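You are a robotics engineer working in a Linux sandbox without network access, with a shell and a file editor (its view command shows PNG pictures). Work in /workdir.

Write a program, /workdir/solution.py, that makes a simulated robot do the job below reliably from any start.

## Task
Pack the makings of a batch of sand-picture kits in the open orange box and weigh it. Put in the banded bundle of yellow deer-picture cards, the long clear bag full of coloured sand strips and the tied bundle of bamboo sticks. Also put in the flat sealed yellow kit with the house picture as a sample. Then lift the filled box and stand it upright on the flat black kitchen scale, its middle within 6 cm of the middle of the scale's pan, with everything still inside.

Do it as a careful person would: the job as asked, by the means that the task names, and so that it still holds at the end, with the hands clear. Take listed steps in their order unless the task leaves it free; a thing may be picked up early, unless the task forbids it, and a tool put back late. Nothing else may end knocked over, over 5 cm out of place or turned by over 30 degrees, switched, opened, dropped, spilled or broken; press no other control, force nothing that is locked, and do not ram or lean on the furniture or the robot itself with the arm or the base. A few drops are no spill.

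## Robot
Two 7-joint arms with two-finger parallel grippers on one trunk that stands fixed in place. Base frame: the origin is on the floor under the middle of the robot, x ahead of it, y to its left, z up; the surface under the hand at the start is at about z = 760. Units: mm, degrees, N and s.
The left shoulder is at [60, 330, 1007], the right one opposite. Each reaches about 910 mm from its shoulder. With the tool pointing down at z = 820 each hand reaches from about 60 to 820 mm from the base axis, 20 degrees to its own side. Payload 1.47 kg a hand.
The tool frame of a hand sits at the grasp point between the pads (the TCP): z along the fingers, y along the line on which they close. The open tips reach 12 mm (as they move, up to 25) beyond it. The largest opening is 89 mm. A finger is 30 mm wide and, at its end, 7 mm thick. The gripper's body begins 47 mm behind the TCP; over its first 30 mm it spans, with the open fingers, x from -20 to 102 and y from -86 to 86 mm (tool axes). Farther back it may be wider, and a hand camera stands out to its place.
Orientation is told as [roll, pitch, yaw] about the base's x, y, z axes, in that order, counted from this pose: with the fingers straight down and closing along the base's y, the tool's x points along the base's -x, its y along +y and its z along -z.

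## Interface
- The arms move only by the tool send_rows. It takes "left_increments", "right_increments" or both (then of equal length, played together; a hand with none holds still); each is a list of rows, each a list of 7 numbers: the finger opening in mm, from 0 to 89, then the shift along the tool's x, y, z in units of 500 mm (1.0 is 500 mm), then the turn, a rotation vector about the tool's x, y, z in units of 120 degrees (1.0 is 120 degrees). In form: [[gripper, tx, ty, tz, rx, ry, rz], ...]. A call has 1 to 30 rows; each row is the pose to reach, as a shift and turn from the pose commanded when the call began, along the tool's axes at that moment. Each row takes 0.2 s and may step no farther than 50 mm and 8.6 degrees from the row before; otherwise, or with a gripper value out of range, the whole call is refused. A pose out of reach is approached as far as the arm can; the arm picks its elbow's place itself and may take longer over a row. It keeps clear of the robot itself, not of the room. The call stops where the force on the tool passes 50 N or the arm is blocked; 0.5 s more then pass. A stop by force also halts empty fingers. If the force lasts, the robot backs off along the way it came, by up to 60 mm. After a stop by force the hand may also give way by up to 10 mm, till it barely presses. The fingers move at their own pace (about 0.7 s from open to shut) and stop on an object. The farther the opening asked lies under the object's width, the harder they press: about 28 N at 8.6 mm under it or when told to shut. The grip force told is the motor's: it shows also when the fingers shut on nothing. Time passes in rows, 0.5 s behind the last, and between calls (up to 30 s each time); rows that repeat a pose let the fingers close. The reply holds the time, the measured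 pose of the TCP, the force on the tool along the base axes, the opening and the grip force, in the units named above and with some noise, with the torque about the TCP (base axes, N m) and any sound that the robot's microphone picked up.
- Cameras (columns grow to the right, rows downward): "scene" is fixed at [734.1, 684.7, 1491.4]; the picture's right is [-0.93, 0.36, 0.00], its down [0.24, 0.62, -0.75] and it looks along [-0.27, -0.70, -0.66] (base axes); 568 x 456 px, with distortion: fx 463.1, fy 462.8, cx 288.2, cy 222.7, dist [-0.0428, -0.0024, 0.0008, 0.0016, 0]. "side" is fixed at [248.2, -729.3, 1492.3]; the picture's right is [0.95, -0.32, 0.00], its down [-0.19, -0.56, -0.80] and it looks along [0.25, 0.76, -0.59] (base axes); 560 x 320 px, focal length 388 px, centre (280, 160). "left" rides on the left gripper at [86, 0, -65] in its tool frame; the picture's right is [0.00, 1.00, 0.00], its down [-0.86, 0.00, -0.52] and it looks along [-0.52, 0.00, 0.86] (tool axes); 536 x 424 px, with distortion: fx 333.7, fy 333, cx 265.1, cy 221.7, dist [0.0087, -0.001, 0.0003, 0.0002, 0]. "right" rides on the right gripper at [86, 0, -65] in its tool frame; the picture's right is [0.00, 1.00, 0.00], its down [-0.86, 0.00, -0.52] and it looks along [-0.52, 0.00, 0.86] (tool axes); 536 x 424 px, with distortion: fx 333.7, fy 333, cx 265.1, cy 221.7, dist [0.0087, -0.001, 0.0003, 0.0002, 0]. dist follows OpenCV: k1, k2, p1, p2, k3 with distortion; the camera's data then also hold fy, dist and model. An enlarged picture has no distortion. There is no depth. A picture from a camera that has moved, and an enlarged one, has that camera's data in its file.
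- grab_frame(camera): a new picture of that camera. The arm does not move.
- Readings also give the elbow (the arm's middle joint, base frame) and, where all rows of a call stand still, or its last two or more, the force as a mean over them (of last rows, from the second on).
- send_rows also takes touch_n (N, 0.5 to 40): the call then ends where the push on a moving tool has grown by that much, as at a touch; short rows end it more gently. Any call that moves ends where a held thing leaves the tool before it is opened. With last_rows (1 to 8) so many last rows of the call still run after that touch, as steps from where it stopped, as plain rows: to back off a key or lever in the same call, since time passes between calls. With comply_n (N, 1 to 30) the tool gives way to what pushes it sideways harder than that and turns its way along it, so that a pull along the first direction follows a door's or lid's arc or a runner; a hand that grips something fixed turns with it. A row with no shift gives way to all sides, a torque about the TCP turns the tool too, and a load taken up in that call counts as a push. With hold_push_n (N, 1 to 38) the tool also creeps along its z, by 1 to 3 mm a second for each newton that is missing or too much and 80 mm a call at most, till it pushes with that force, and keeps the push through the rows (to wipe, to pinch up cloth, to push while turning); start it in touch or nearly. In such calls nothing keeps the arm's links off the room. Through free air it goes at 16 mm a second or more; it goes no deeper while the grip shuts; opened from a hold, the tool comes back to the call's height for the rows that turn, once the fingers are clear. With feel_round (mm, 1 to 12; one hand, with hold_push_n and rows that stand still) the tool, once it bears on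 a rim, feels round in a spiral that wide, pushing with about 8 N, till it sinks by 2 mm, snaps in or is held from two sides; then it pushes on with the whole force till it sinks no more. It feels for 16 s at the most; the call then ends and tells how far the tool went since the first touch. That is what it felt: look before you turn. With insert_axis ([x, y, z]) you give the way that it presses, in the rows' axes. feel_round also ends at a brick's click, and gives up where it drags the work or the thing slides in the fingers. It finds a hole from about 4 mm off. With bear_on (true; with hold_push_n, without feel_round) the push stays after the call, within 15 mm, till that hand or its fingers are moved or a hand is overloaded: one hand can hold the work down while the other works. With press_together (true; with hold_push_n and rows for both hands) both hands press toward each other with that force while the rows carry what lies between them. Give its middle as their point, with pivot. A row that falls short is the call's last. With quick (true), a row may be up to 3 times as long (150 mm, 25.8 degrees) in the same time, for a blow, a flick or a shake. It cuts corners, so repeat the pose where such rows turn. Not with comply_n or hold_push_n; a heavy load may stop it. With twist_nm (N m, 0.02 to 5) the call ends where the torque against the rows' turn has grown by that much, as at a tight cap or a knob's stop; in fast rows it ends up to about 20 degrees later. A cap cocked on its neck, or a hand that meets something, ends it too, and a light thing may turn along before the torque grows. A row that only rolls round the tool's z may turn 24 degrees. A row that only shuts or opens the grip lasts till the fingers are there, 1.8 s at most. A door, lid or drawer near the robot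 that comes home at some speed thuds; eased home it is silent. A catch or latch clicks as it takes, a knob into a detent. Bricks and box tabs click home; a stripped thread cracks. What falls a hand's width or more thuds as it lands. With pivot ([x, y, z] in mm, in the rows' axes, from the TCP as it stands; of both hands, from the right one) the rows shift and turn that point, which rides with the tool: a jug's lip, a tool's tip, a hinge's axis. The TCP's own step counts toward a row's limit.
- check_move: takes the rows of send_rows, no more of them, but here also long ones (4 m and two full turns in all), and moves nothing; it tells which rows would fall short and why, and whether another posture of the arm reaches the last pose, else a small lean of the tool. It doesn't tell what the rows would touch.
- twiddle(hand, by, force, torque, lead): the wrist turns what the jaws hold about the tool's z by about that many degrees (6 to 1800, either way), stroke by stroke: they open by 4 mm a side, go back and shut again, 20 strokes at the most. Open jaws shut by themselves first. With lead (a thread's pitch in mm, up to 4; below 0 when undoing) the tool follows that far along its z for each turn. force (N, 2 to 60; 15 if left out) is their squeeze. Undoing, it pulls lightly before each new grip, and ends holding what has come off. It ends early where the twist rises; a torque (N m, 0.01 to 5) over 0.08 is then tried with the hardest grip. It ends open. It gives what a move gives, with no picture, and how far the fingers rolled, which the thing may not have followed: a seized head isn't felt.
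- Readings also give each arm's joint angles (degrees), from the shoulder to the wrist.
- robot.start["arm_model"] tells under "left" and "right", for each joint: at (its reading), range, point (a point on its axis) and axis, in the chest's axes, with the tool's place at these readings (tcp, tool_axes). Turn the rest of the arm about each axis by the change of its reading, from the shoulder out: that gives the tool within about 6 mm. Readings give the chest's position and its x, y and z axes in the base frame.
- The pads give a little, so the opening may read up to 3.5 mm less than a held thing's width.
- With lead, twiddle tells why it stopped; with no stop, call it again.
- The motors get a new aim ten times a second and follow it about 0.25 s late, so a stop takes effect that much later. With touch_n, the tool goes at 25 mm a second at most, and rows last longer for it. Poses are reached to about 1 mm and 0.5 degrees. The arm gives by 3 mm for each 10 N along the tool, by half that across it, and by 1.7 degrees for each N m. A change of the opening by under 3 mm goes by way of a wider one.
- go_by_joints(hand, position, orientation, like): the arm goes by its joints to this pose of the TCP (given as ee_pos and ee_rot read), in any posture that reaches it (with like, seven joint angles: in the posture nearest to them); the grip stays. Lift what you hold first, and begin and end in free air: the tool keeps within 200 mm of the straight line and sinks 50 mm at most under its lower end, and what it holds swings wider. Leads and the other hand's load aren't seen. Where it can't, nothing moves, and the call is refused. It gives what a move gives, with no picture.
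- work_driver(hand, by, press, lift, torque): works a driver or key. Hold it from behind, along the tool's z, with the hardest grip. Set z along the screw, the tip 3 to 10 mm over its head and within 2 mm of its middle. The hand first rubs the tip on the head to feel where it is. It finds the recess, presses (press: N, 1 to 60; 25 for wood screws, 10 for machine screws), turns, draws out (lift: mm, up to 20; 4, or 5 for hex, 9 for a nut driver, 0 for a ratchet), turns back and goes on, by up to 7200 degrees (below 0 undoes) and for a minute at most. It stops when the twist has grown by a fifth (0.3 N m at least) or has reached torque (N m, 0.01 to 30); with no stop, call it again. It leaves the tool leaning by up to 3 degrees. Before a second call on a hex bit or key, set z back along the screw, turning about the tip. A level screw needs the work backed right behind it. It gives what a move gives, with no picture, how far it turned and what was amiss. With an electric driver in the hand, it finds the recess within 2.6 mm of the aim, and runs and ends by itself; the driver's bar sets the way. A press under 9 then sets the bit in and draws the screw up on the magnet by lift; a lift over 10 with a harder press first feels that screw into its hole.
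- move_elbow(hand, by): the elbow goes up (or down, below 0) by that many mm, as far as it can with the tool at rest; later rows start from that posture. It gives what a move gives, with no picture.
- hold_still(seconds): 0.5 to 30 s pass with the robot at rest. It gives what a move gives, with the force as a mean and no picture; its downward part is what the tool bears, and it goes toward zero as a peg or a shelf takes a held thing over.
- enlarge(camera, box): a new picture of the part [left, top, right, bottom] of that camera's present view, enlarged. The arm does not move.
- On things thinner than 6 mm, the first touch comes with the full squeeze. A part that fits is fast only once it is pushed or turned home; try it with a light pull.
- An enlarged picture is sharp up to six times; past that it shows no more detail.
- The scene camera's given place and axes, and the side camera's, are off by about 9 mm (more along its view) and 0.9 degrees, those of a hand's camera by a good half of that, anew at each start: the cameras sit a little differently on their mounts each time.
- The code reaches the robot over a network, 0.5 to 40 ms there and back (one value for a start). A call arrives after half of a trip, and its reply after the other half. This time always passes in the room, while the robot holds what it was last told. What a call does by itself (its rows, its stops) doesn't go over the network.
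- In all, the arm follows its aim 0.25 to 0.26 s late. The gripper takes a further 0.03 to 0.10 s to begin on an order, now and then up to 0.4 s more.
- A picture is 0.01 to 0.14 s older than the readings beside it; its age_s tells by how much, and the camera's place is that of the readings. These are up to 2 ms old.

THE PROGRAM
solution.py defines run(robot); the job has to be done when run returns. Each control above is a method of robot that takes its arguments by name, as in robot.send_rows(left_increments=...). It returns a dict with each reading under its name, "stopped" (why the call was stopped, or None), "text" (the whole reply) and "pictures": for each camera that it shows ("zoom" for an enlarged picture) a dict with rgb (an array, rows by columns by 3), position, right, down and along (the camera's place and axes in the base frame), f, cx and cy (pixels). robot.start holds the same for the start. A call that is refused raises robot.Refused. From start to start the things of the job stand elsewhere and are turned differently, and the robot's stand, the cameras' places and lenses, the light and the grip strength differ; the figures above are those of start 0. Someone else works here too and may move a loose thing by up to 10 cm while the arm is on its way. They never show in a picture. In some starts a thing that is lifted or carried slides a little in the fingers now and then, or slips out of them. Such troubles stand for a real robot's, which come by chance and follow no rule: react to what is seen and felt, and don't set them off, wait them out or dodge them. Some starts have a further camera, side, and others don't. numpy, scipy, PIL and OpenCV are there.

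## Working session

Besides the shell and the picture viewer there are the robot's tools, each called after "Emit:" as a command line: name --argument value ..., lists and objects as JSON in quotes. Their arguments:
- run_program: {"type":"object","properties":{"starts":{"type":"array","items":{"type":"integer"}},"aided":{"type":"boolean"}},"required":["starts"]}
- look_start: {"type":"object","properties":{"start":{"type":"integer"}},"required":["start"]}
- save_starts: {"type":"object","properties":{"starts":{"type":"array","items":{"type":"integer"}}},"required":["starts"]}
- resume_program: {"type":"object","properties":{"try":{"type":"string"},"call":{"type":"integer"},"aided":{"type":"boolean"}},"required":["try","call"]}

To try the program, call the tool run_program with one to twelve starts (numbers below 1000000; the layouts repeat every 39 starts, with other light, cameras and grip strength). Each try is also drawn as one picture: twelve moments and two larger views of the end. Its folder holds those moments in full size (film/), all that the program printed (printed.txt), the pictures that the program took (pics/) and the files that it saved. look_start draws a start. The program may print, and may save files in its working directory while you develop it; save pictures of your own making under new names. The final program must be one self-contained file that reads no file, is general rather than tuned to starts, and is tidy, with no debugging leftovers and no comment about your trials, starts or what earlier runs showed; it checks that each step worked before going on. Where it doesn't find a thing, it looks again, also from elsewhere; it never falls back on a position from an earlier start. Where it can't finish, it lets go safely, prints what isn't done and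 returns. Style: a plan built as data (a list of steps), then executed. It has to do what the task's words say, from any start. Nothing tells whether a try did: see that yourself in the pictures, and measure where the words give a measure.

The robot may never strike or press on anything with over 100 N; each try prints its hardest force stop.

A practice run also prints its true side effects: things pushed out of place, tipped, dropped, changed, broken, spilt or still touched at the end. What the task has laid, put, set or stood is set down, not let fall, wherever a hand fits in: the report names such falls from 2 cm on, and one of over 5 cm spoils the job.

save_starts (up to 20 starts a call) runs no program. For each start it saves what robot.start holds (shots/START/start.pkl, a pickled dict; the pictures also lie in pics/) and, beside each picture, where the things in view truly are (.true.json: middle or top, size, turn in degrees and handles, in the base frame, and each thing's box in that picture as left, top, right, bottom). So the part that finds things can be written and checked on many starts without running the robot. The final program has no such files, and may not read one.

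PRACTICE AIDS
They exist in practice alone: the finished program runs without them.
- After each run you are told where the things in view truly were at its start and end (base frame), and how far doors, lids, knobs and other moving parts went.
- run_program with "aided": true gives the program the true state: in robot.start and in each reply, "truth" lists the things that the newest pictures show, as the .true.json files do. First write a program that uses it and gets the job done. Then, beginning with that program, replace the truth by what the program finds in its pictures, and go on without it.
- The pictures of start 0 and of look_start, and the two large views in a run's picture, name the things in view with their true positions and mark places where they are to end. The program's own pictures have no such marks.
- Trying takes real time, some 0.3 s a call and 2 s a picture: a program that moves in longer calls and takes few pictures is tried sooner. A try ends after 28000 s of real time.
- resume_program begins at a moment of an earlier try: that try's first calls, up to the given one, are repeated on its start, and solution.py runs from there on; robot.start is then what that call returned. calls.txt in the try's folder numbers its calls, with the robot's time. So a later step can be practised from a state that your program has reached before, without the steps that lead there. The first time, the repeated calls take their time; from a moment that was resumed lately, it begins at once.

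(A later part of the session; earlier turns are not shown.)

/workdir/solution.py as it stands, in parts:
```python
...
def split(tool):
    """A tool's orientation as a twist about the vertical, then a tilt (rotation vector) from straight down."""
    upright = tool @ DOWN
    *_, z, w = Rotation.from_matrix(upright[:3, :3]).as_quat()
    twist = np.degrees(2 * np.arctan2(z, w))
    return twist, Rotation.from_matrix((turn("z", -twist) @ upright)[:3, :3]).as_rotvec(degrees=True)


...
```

View /workdir/runs/033_start114/film.png

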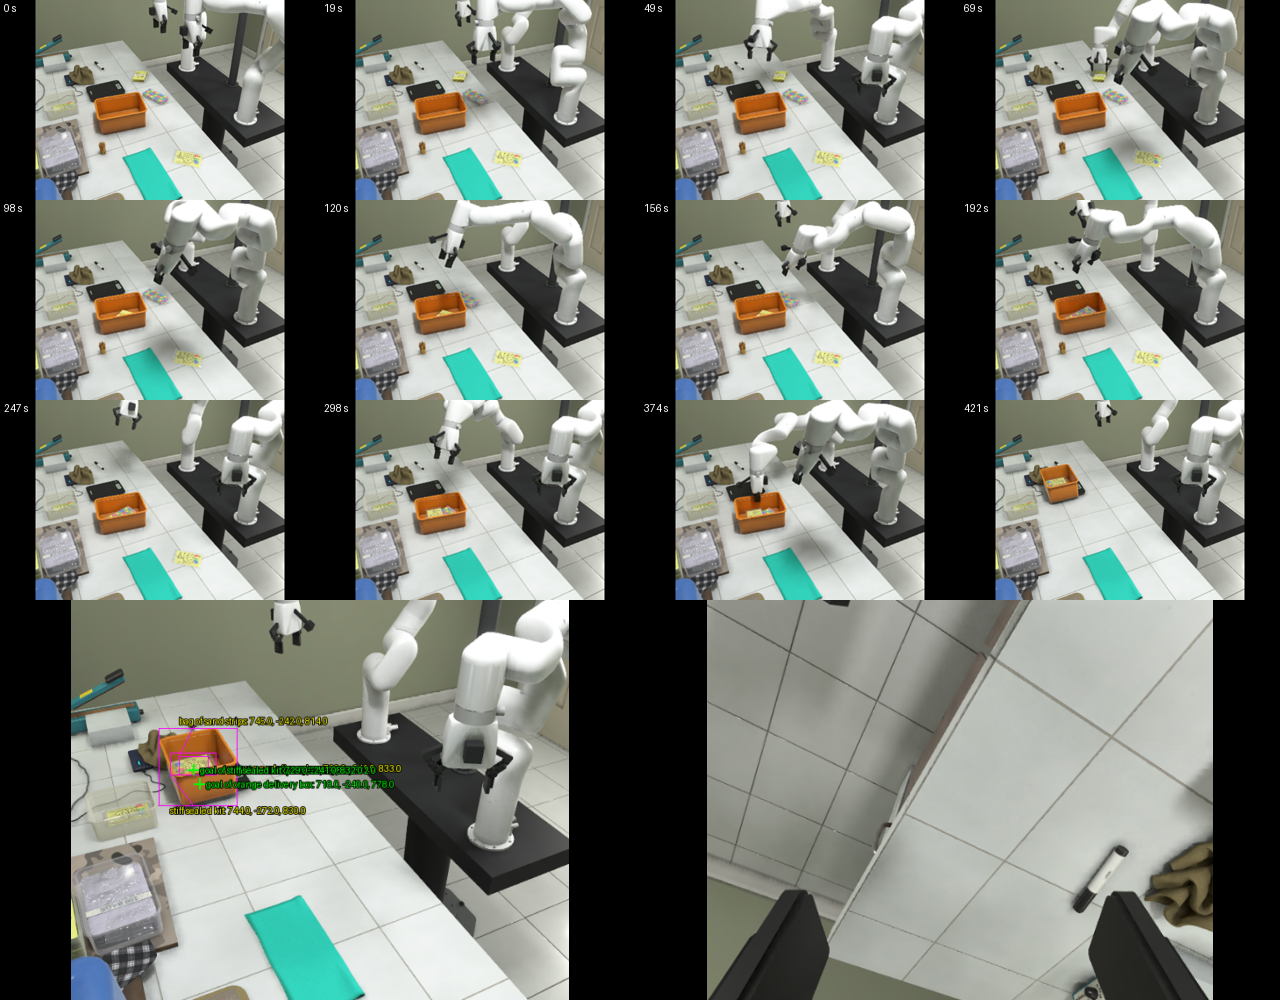

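Emit:
run_program --starts '[136,137,138,5003,12345,77777,250001,400321,555555,690017,812345,999983]'

```text
start 136: the program ran to its end; ended at 374 s after 152 calls; force stops 0; side effects: none; picture: runs/035_start136/film.png
truly, at the start (base frame, mm): card bundle middle [386.0, -253.0, 770.0], turned 96.0 degrees; orange delivery box middle [689.0, 40.0, 815.0], turned -83.0 degrees; bag of sand strips middle [498.0, 4.0, 772.0], turned -11.0 degrees; stick bundle middle [616.0, 244.0, 792.0], turned -107.0 degrees; stiff sealed kit middle [457.0, 217.0, 764.0], turned 38.0 degrees; kitchen scale pan top [668.0, -290.0, 778.0], turned -90.0 degrees; kitchen scale tare button middle [564.0, -345.0, 779.0], slid to -0.0 (shut 0.0, open 2.0)
truly, at the end (base frame, mm): card bundle middle [678.0, -292.0, 792.0], turned -143.0 degrees; orange delivery box middle [676.0, -291.0, 833.0], turned -90.0 degrees; bag of sand strips middle [675.0, -298.0, 814.0], turned 153.0 degrees; stick bundle middle [719.0, -343.0, 814.0], turned 172.0 degrees; stiff sealed kit middle [678.0, -257.0, 830.0], turned 2.0 degrees; kitchen scale pan top [668.0, -290.0, 778.0], turned -90.0 degrees; kitchen scale tare button middle [564.0, -345.0, 779.0], slid to -0.0 (shut 0.0, open 2.0)
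truly, parts that move: kitchen scale tare button slides from 0 (shut) to 2 (open) mm: -0 at the start, -0 to -0 on the way, -0 at the end
Done: find the things on the table
Done: put the bundle of deer cards in the box
Done: put the bag of sand strips in the box
Done: put the bundle of bamboo sticks in the box
Done: put the sealed house kit in the box
Done: stand the filled box on the scale

start 137: the program ran to its end; ended at 387 s after 172 calls; force stops 0; side effects: none; picture: runs/035_start137/film.png
truly, at the start (base frame, mm): card bundle middle [407.0, -318.0, 770.0], turned -164.0 degrees; orange delivery box middle [712.0, -20.0, 815.0], turned 171.0 degrees; bag of sand strips middle [431.0, 86.0, 772.0], turned -156.0 degrees; stick bundle middle [637.0, 278.0, 792.0], turned -5.0 degrees; stiff sealed kit middle [509.0, 237.0, 764.0], turned 1.0 degrees; kitchen scale pan top [718.0, -240.0, 778.0], turned -90.0 degrees; kitchen scale tare button middle [614.0, -295.0, 779.0], slid to -0.0 (shut 0.0, open 2.0)
truly, at the end (base frame, mm): card bundle middle [725.0, -243.0, 792.0], turned 141.0 degrees; orange delivery box middle [724.0, -241.0, 833.0], turned 91.0 degrees; bag of sand strips middle [722.0, -250.0, 814.0], turned -29.0 degrees; stick bundle middle [720.0, -150.0, 814.0], turned -173.0 degrees; stiff sealed kit middle [738.0, -240.0, 830.0], turned -77.0 degrees; kitchen scale pan top [718.0, -240.0, 778.0], turned -90.0 degrees
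truly, parts that move: kitchen scale tare button slides from 0 (shut) to 2 (open) mm: -0 at the start, -0 to -0 on the way, -0 at the end
Done: find the things on the table
Done: put the bundle of deer cards in the box
Done: put the bag of sand strips in the box
Done: put the bundle of bamboo sticks in the box
Trying to put the sealed house kit in the box: did not see the kit at the expected place
Done: put the sealed house kit in the box
Done: stand the filled box on the scale

start 138: the program ran to its end; ended at 395 s after 157 calls; force stops 0; side effects: none; picture: runs/035_start138/film.png
truly, at the start (base frame, mm): card bundle middle [373.0, -166.0, 770.0], turned 71.0 degrees; orange delivery box middle [723.0, 25.0, 815.0], turned 84.0 degrees; bag of sand strips middle [405.0, 18.0, 772.0], turned -165.0 degrees; stick bundle middle [789.0, 261.0, 792.0], turned -44.0 degrees; stiff sealed kit middle [453.0, 330.0, 764.0], turned -158.0 degrees; kitchen scale pan top [668.0, -290.0, 778.0], turned -90.0 degrees
truly, at the end (base frame, mm): card bundle middle [679.0, -291.0, 792.0], turned -41.0 degrees; orange delivery box middle [675.0, -290.0, 833.0], turned 90.0 degrees; bag of sand strips middle [678.0, -292.0, 814.0], turned -148.0 degrees; stick bundle middle [715.0, -221.0, 814.0], turned -31.0 degrees; stiff sealed kit middle [677.0, -316.0, 830.0], turned -91.0 degrees; kitchen scale pan top [668.0, -290.0, 778.0], turned -90.0 degrees; kitchen scale tare button middle [564.0, -345.0, 779.0], slid to -0.0 (shut 0.0, open 2.0); small usb plug middle [496.0, 727.0, 763.0], turned -30.0 degrees
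truly, parts that move: kitchen scale tare button slides from 0 (shut) to 2 (open) mm: -0 at the start, -0 to -0 on the way, -0 at the end
Done: find the things on the table
Done: put the bundle of deer cards in the box
Done: put the bag of sand strips in the box
Done: put the bundle of bamboo sticks in the box
Done: put the sealed house kit in the box
Done: stand the filled box on the scale

start 5003: the program ran to its end; ended at 356 s after 148 calls; force stops 0; side effects: none; picture: runs/035_start5003/film.png
truly, at the start (base frame, mm): card bundle middle [472.0, -373.0, 770.0], turned -105.0 degrees; orange delivery box middle [690.0, -10.0, 815.0], turned -90.0 degrees; bag of sand strips middle [349.0, -8.0, 772.0], turned 12.0 degrees; stick bundle middle [647.0, 154.0, 792.0], turned -14.0 degrees; stiff sealed kit middle [425.0, 288.0, 764.0], turned 142.0 degrees; kitchen scale pan top [668.0, -290.0, 778.0], turned -90.0 degrees
truly, at the end (base frame, mm): card bundle middle [673.0, -291.0, 792.0], turned -142.0 degrees; orange delivery box middle [675.0, -289.0, 833.0], turned -90.0 degrees; bag of sand strips middle [674.0, -286.0, 814.0], turned 33.0 degrees; stick bundle middle [715.0, -221.0, 814.0], turned 106.0 degrees; stiff sealed kit middle [674.0, -311.0, 830.0], turned -90.0 degrees; kitchen scale pan top [668.0, -290.0, 778.0], turned -90.0 degrees; kitchen scale tare button middle [564.0, -345.0, 779.0], slid to -0.0 (shut 0.0, open 2.0)
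truly, parts that move: kitchen scale tare button slides from 0 (shut) to 2 (open) mm: -0 at the start, -0 to -0 on the way, -0 at the end
Done: find the things on the table
Done: put the bundle of deer cards in the box
Done: put the bag of sand strips in the box
Done: put the bundle of bamboo sticks in the box
Done: put the sealed house kit in the box
Done: stand the filled box on the scale

start 12345: the program ran to its end; ended at 388 s after 164 calls; force stops 0; side effects: none; picture: runs/035_start12345/film.png
truly, at the start (base frame, mm): card bundle middle [373.0, -166.0, 770.0], turned 71.0 degrees; orange delivery box middle [723.0, 25.0, 815.0], turned 84.0 degrees; bag of sand strips middle [405.0, 18.0, 772.0], turned -165.0 degrees; stick bundle middle [789.0, 261.0, 792.0], turned -44.0 degrees; stiff sealed kit middle [453.0, 330.0, 764.0], turned -158.0 degrees; kitchen scale pan top [668.0, -290.0, 778.0], turned -90.0 degrees; kitchen scale tare button middle [564.0, -345.0, 779.0], slid to -0.0 (shut 0.0, open 2.0)
truly, at the end (base frame, mm): card bundle middle [674.0, -307.0, 792.0], turned -138.0 degrees; orange delivery box middle [676.0, -290.0, 833.0], turned 90.0 degrees; bag of sand strips middle [685.0, -292.0, 814.0], turned -20.0 degrees; stick bundle middle [631.0, -253.0, 814.0], turned -34.0 degrees; stiff sealed kit middle [702.0, -252.0, 830.0], turned -90.0 degrees; kitchen scale pan top [668.0, -290.0, 778.0], turned -90.0 degrees; kitchen scale tare button middle [564.0, -345.0, 779.0], slid to -0.0 (shut 0.0, open 2.0); small usb plug middle [496.0, 727.0, 763.0], turned -30.0 degrees
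truly, parts that move: kitchen scale tare button slides from 0 (shut) to 2 (open) mm: -0 at the start, -0 to -0 on the way, -0 at the end
Done: find the things on the table
Trying to put the bundle of deer cards in the box: the cards moved
Done: put the bundle of deer cards in the box
Done: put the bag of sand strips in the box
Done: put the bundle of bamboo sticks in the box
Done: put the sealed house kit in the box
Done: stand the filled box on the scale

start 77777: the program ran to its end; ended at 351 s after 152 calls; force stops 0; side effects: none; picture: runs/035_start77777/film.png
truly, at the start (base frame, mm): card bundle middle [472.0, -373.0, 770.0], turned -104.0 degrees; orange delivery box middle [690.0, -10.0, 815.0], turned -90.0 degrees; bag of sand strips middle [349.0, -8.0, 772.0], turned 12.0 degrees; stick bundle middle [647.0, 154.0, 792.0], turned -14.0 degrees; stiff sealed kit middle [425.0, 288.0, 764.0], turned 142.0 degrees; kitchen scale pan top [668.0, -290.0, 778.0], turned -90.0 degrees
truly, at the end (base frame, mm): card bundle middle [679.0, -290.0, 792.0], turned -138.0 degrees; orange delivery box middle [676.0, -292.0, 833.0], turned -90.0 degrees; bag of sand strips middle [678.0, -288.0, 814.0], turned 31.0 degrees; stick bundle middle [720.0, -217.0, 814.0], turned 115.0 degrees; stiff sealed kit middle [641.0, -260.0, 830.0], turned -90.0 degrees; kitchen scale pan top [668.0, -290.0, 778.0], turned -90.0 degrees; kitchen scale tare button middle [564.0, -345.0, 779.0], slid to -0.0 (shut 0.0, open 2.0)
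truly, parts that move: kitchen scale tare button slides from 0 (shut) to 2 (open) mm: -0 at the start, -0 to -0 on the way, -0 at the end
Done: find the things on the table
Done: put the bundle of deer cards in the box
Done: put the bag of sand strips in the box
Done: put the bundle of bamboo sticks in the box
Trying to put the sealed house kit in the box: the kit slipped out of the fingers
Done: put the sealed house kit in the box
Done: stand the filled box on the scale

start 250001: the program ran to its end; ended at 461 s after 211 calls; force stops 0; side effects: none; picture: runs/035_start250001/film.png
truly, at the start (base frame, mm): card bundle middle [472.0, -373.0, 770.0], turned -105.0 degrees; orange delivery box middle [690.0, -10.0, 815.0], turned -90.0 degrees; bag of sand strips middle [349.0, -8.0, 772.0], turned 12.0 degrees; stick bundle middle [647.0, 154.0, 792.0], turned -14.0 degrees; stiff sealed kit middle [425.0, 288.0, 764.0], turned 142.0 degrees; kitchen scale pan top [668.0, -290.0, 778.0], turned -90.0 degrees; kitchen scale tare button middle [564.0, -345.0, 779.0], slid to -0.0 (shut 0.0, open 2.0); kitchen scale middle [650.0, -290.0, 769.0], turned -90.0 degrees
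truly, at the end (base frame, mm): card bundle middle [681.0, -290.0, 792.0], turned 135.0 degrees; orange delivery box middle [676.0, -290.0, 833.0], turned -90.0 degrees; bag of sand strips middle [679.0, -292.0, 814.0], turned 151.0 degrees; stick bundle middle [720.0, -363.0, 814.0], turned 44.0 degrees; stiff sealed kit middle [685.0, -263.0, 830.0], turned -89.0 degrees; kitchen scale pan top [668.0, -290.0, 778.0], turned -90.0 degrees; kitchen scale tare button middle [564.0, -345.0, 779.0], slid to -0.0 (shut 0.0, open 2.0)
truly, parts that move: kitchen scale tare button slides from 0 (shut) to 2 (open) mm: -0 at the start, -0 to -0 on the way, -0 at the end
Done: find the things on the table
Done: put the bundle of deer cards in the box
Trying to put the bag of sand strips in the box: the bag slipped out of the fingers
Done: put the bag of sand strips in the box
Done: put the bundle of bamboo sticks in the box
Done: put the sealed house kit in the box
Trying to stand the filled box on the scale: the box moved
Trying to stand the filled box on the scale: the right arm stopped in row 3 (right hand): the force on the tool changed by as much as was asked; the commanded pose now lies on the row's line, as far along as the tool got
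Done: stand the filled box on the scale

start 400321: the program ran to its end; ended at 351 s after 150 calls; force stops 0; side effects: none; picture: runs/035_start400321/film.png
truly, at the start (base frame, mm): card bundle middle [465.0, -294.0, 770.0], turned 92.0 degrees; orange delivery box middle [729.0, 56.0, 815.0], turned -175.0 degrees; bag of sand strips middle [451.0, 138.0, 772.0], turned 44.0 degrees; stick bundle middle [806.0, 278.0, 792.0], turned 13.0 degrees; stiff sealed kit middle [470.0, 358.0, 764.0], turned 159.0 degrees; kitchen scale pan top [718.0, -190.0, 778.0], turned -90.0 degrees; kitchen scale tare button middle [614.0, -245.0, 779.0], slid to -0.0 (shut 0.0, open 2.0)
truly, at the end (base frame, mm): card bundle middle [724.0, -183.0, 792.0], turned 136.0 degrees; orange delivery box middle [725.0, -190.0, 833.0], turned 90.0 degrees; bag of sand strips middle [726.0, -190.0, 814.0], turned 30.0 degrees; stick bundle middle [685.0, -261.0, 814.0], turned -148.0 degrees; stiff sealed kit middle [722.0, -167.0, 830.0], turned 178.0 degrees; kitchen scale pan top [718.0, -190.0, 778.0], turned -90.0 degrees
truly, parts that move: kitchen scale tare button slides from 0 (shut) to 2 (open) mm: -0 at the start, -0 to -0 on the way, -0 at the end
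Done: find the things on the table
Done: put the bundle of deer cards in the box
Done: put the bag of sand strips in the box
Done: put the bundle of bamboo sticks in the box
Done: put the sealed house kit in the box
Done: stand the filled box on the scale

start 555555: the program ran to its end; ended at 364 s after 150 calls; force stops 0; side effects: none; picture: runs/035_start555555/film.png
truly, at the start (base frame, mm): card bundle middle [384.0, -177.0, 770.0], turned 28.0 degrees; orange delivery box middle [711.0, 66.0, 815.0], turned -8.0 degrees; bag of sand strips middle [351.0, 45.0, 772.0], turned -4.0 degrees; stick bundle middle [794.0, 278.0, 792.0], turned 36.0 degrees; stiff sealed kit middle [462.0, 237.0, 764.0], turned 46.0 degrees; kitchen scale pan top [668.0, -290.0, 778.0], turned -90.0 degrees
truly, at the end (base frame, mm): card bundle middle [675.0, -294.0, 792.0], turned -38.0 degrees; orange delivery box middle [677.0, -289.0, 833.0], turned -90.0 degrees; bag of sand strips middle [679.0, -292.0, 814.0], turned -150.0 degrees; stick bundle middle [639.0, -358.0, 814.0], turned -137.0 degrees; stiff sealed kit middle [674.0, -271.0, 830.0], turned 180.0 degrees; kitchen scale pan top [668.0, -290.0, 778.0], turned -90.0 degrees; kitchen scale tare button middle [564.0, -345.0, 779.0], slid to -0.0 (shut 0.0, open 2.0); small usb plug middle [496.0, 727.0, 763.0], turned -30.0 degrees
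truly, parts that move: kitchen scale tare button slides from 0 (shut) to 2 (open) mm: -0 at the start, -0 to -0 on the way, -0 at the end
Done: find the things on the table
Done: put the bundle of deer cards in the box
Done: put the bag of sand strips in the box
Done: put the bundle of bamboo sticks in the box
Done: put the sealed house kit in the box
Done: stand the filled box on the scale

start 690017: the program ran to its end; ended at 355 s after 149 calls; force stops 0; side effects: none; picture: runs/035_start690017/film.png
truly, at the start (base frame, mm): card bundle middle [510.0, -130.0, 770.0], turned -62.0 degrees; orange delivery box middle [727.0, 18.0, 815.0], turned 111.0 degrees; bag of sand strips middle [477.0, 44.0, 772.0], turned -95.0 degrees; stick bundle middle [827.0, 309.0, 792.0], turned 164.0 degrees; stiff sealed kit middle [451.0, 315.0, 764.0], turned 73.0 degrees; kitchen scale pan top [718.0, -240.0, 778.0], turned -90.0 degrees
truly, at the end (base frame, mm): card bundle middle [730.0, -242.0, 792.0], turned -139.0 degrees; orange delivery box middle [726.0, -241.0, 833.0], turned 90.0 degrees; bag of sand strips middle [724.0, -237.0, 814.0], turned -153.0 degrees; stick bundle middle [768.0, -170.0, 814.0], turned 171.0 degrees; stiff sealed kit middle [725.0, -247.0, 830.0], turned -1.0 degrees; kitchen scale pan top [718.0, -240.0, 778.0], turned -90.0 degrees
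truly, parts that move: kitchen scale tare button slides from 0 (shut) to 2 (open) mm: -0 at the start, -0 to -0 on the way, -0 at the end
Done: find the things on the table
Done: put the bundle of deer cards in the box
Done: put the bag of sand strips in the box
Done: put the bundle of bamboo sticks in the box
Done: put the sealed house kit in the box
Done: stand the filled box on the scale

start 812345: the program ran to its end; ended at 465 s after 182 calls; force stops 0; side effects: none; picture: runs/035_start812345/film.png
truly, at the start (base frame, mm): card bundle middle [442.0, -269.0, 770.0], turned -59.0 degrees; orange delivery box middle [665.0, 35.0, 815.0], turned -28.0 degrees; bag of sand strips middle [404.0, 13.0, 772.0], turned 82.0 degrees; stick bundle middle [715.0, 310.0, 792.0], turned -67.0 degrees; stiff sealed kit middle [401.0, 160.0, 764.0], turned 76.0 degrees; kitchen scale pan top [668.0, -240.0, 778.0], turned -90.0 degrees
truly, at the end (base frame, mm): card bundle middle [680.0, -249.0, 792.0], turned -51.0 degrees; orange delivery box middle [677.0, -240.0, 833.0], turned -90.0 degrees; bag of sand strips middle [678.0, -237.0, 814.0], turned 30.0 degrees; stick bundle middle [637.0, -309.0, 814.0], turned 89.0 degrees; stiff sealed kit middle [678.0, -215.0, 830.0], turned -2.0 degrees; kitchen scale pan top [668.0, -240.0, 778.0], turned -90.0 degrees; kitchen scale tare button middle [564.0, -295.0, 779.0], slid to -0.0 (shut 0.0, open 2.0); marker pen middle [605.0, -600.0, 769.0], turned -78.0 degrees
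truly, parts that move: kitchen scale tare button slides from 0 (shut) to 2 (open) mm: -0 at the start, -0 to -0 on the way, -0 at the end
Done: find the things on the table
Trying to put the bundle of deer cards in the box: the cards slipped out of the fingers
Done: put the bundle of deer cards in the box
Done: put the bag of sand strips in the box
Done: put the bundle of bamboo sticks in the box
Done: put the sealed house kit in the box
Done: stand the filled box on the scale

start 999983: the program ran to its end; ended at 374 s after 150 calls; force stops 0; side effects: none; picture: runs/035_start999983/film.png
truly, at the start (base frame, mm): card bundle middle [400.0, -240.0, 770.0], turned 120.0 degrees; orange delivery box middle [738.0, 144.0, 815.0], turned -93.0 degrees; bag of sand strips middle [482.0, 37.0, 772.0], turned 157.0 degrees; stick bundle middle [768.0, 338.0, 792.0], turned 122.0 degrees; stiff sealed kit middle [517.0, 393.0, 764.0], turned 45.0 degrees; kitchen scale pan top [718.0, -190.0, 778.0], turned -90.0 degrees
truly, at the end (base frame, mm): card bundle middle [732.0, -213.0, 792.0], turned -133.0 degrees; orange delivery box middle [728.0, -190.0, 833.0], turned -90.0 degrees; bag of sand strips middle [730.0, -186.0, 814.0], turned 31.0 degrees; stick bundle middle [767.0, -123.0, 814.0], turned -168.0 degrees; stiff sealed kit middle [728.0, -210.0, 830.0], turned -3.0 degrees; kitchen scale pan top [718.0, -190.0, 778.0], turned -90.0 degrees
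truly, parts that move: kitchen scale tare button slides from 0 (shut) to 2 (open) mm: -0 at the start, -0 to -0 on the way, -0 at the end
Done: find the things on the table
Done: put the bundle of deer cards in the box
Done: put the bag of sand strips in the box
Done: put the bundle of bamboo sticks in the box
Done: put the sealed house kit in the box
Done: stand the filled box on the scale
```

```bash
cd /workdir && cat runs/03[2-5]_*/printed.txt | grep -v '^Done' | sed 's/.*: the/the/' | cut -c1-70 | sort | uniq -c | sort -rn; echo tries with slips: $(grep -l slipped runs/03[2-5]_*/printed.txt | wc -l); echo not done: $(grep -l 'Not done' runs/03[2-5]_*/printed.txt | wc -l); for d in runs/03[2-5]_*; do cmp -s $d/solution.py solution.py || echo differs $d; done; tail -42 runs/035_start250001/calls.txt | tr '\n' ';'; echo; ls runs/035_start250001/pics | grep png | tail -16 | tr '\n' ' '
python3 - <<'E'
import glob,os,cv2,numpy as np
ims=[]
for d in sorted(glob.glob('runs/03[3-5]_*')):
    fs=sorted(glob.glob(d+'/pics/*.png'),key=lambda f:int(os.path.basename(f).split('_')[0]))
    im=cv2.imread(fs[-3])[20:340,110:430]; im=cv2.resize(im,(200,200),interpolation=cv2.INTER_AREA); cv2.putText(im,d.split('start')[1],(3,14),0,0.5,(255,0,0),2); ims.append(im)
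cv2.imwrite('v/end035.png',np.vstack([np.hstack(ims[i:i+9]) for i in range(0,36,9)]))
fs=sorted(glob.glob('runs/035_start250001/pics/*.png'),key=lambda f:int(os.path.basename(f).split('_')[0]))[-15:-3]
ims=[]
for f in fs:
    im=cv2.resize(cv2.imread(f),(402,318)); cv2.putText(im,os.path.basename(f)[:-4],(5,20),0,0.7,(255,0,0),2); ims.append(im)
cv2.imwrite('v/s250001.png',np.vstack([np.hstack(ims[i:i+4]) for i in (0,4,8)]))
E
```

```text
      9 the kit slipped out of the fingers
      7 the cards slipped out of the fingers
      5 the cards moved
      4 the bag slipped out of the fingers
      3 the bag moved
      2 the box slipped out of the fingers
      1 the right hand had no way with the bag
      1 the left hand had no way with the kit
      1 the kit moved
      1 the force on the tool changed by as much as was asked; the commanded p
      1 the fingers met something beside the cards
      1 the fingers met something beside the bag
      1 the box moved
      1 Trying to put the sealed house kit in the box: did not see the kit at 
tries with slips: 17
not done: 0
170 368.4 s send_rows;171 370.0 s send_rows;172 371.7 s send_rows;173 374.7 s send_rows;174 374.7 s grab_frame;175 376.1 s send_rows;176 376.1 s grab_frame;177 378.5 s send_rows;178 378.5 s grab_frame;179 383.7 s go_by_joints;180 387.6 s send_rows;181 387.6 s grab_frame;182 391.3 s send_rows;183 391.4 s grab_frame;184 395.4 s send_rows;185 395.4 s grab_frame;186 401.7 s send_rows;187 403.6 s send_rows;188 403.7 s grab_frame;189 403.8 s check_move;190 406.7 s send_rows;191 406.7 s grab_frame;192 410.6 s send_rows;193 412.4 s send_rows;194 414.9 s send_rows;195 417.6 s send_rows;196 421.3 s send_rows;197 425.0 s send_rows;198 428.1 s send_rows;199 431.4 s send_rows;200 434.1 s send_rows;201 436.6 s send_rows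;202 438.1 s send_rows;203 440.2 s send_rows;204 444.8 s send_rows;205 444.8 s grab_frame;206 449.2 s send_rows;207 449.3 s grab_frame;208 454.2 s go_by_joints;209 457.3 s send_rows;210 457.4 s grab_frame;211 461.4 s go_by_joints;
188_left.png 191_right.png 193_right.png 195_left.png 198_left.png 209_right.png 211_right.png 213_right.png 217_right.png 219_right.png 221_right.png 224_left.png 227_left.png 243_right.png 245_right.png 249_right.png 
```

View /workdir/v/end035.png

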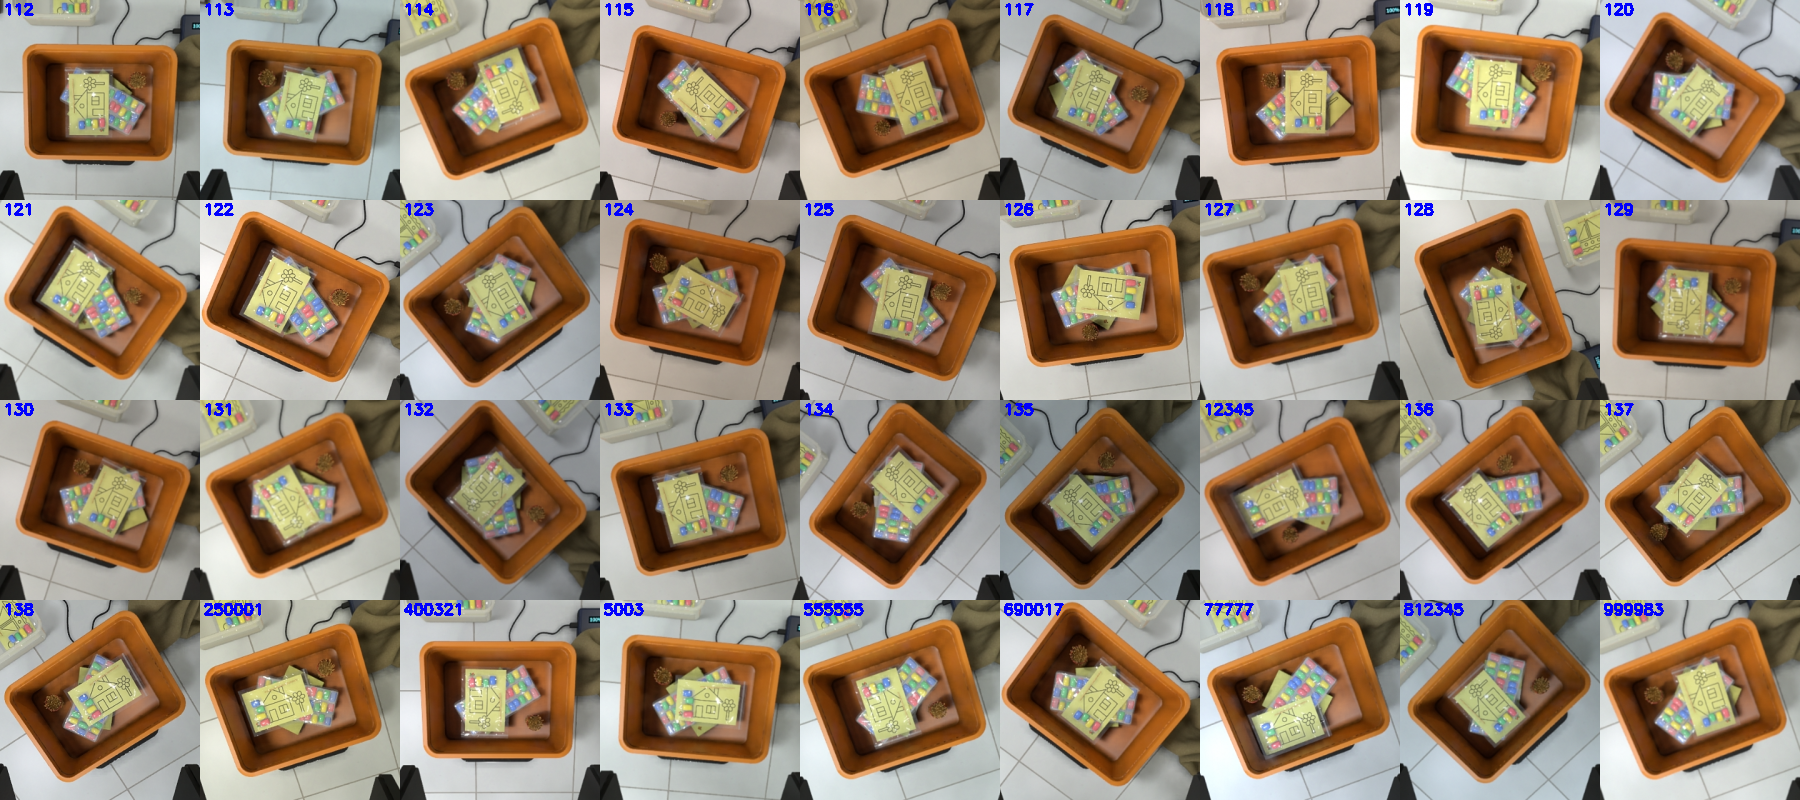

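View /workdir/v/s250001.png

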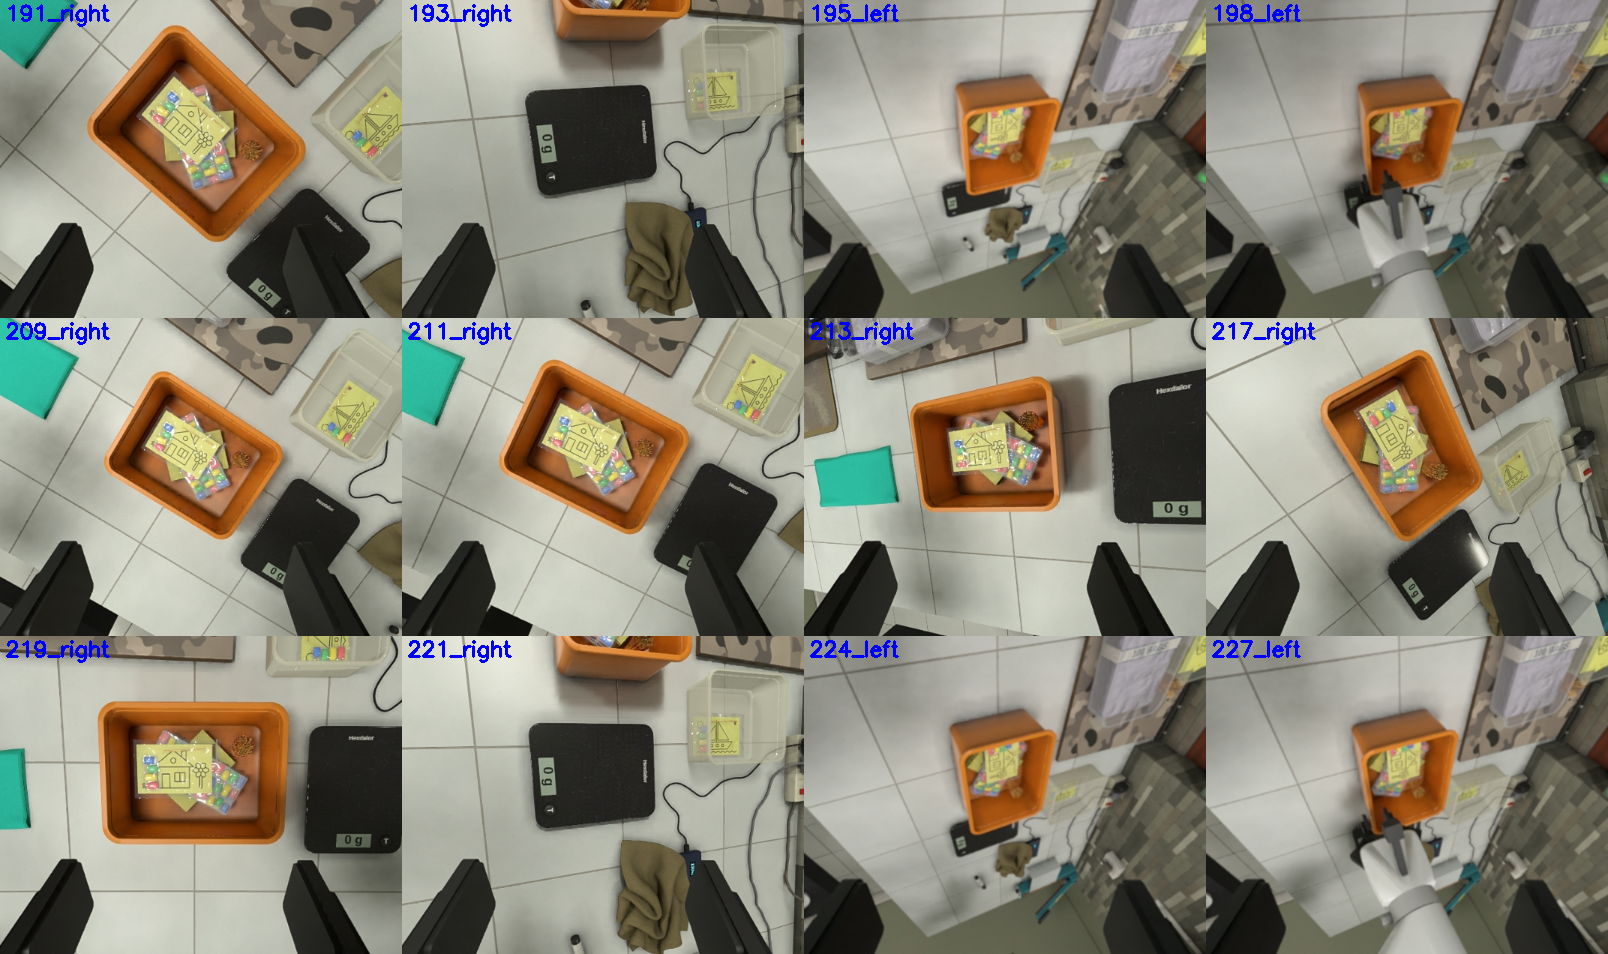

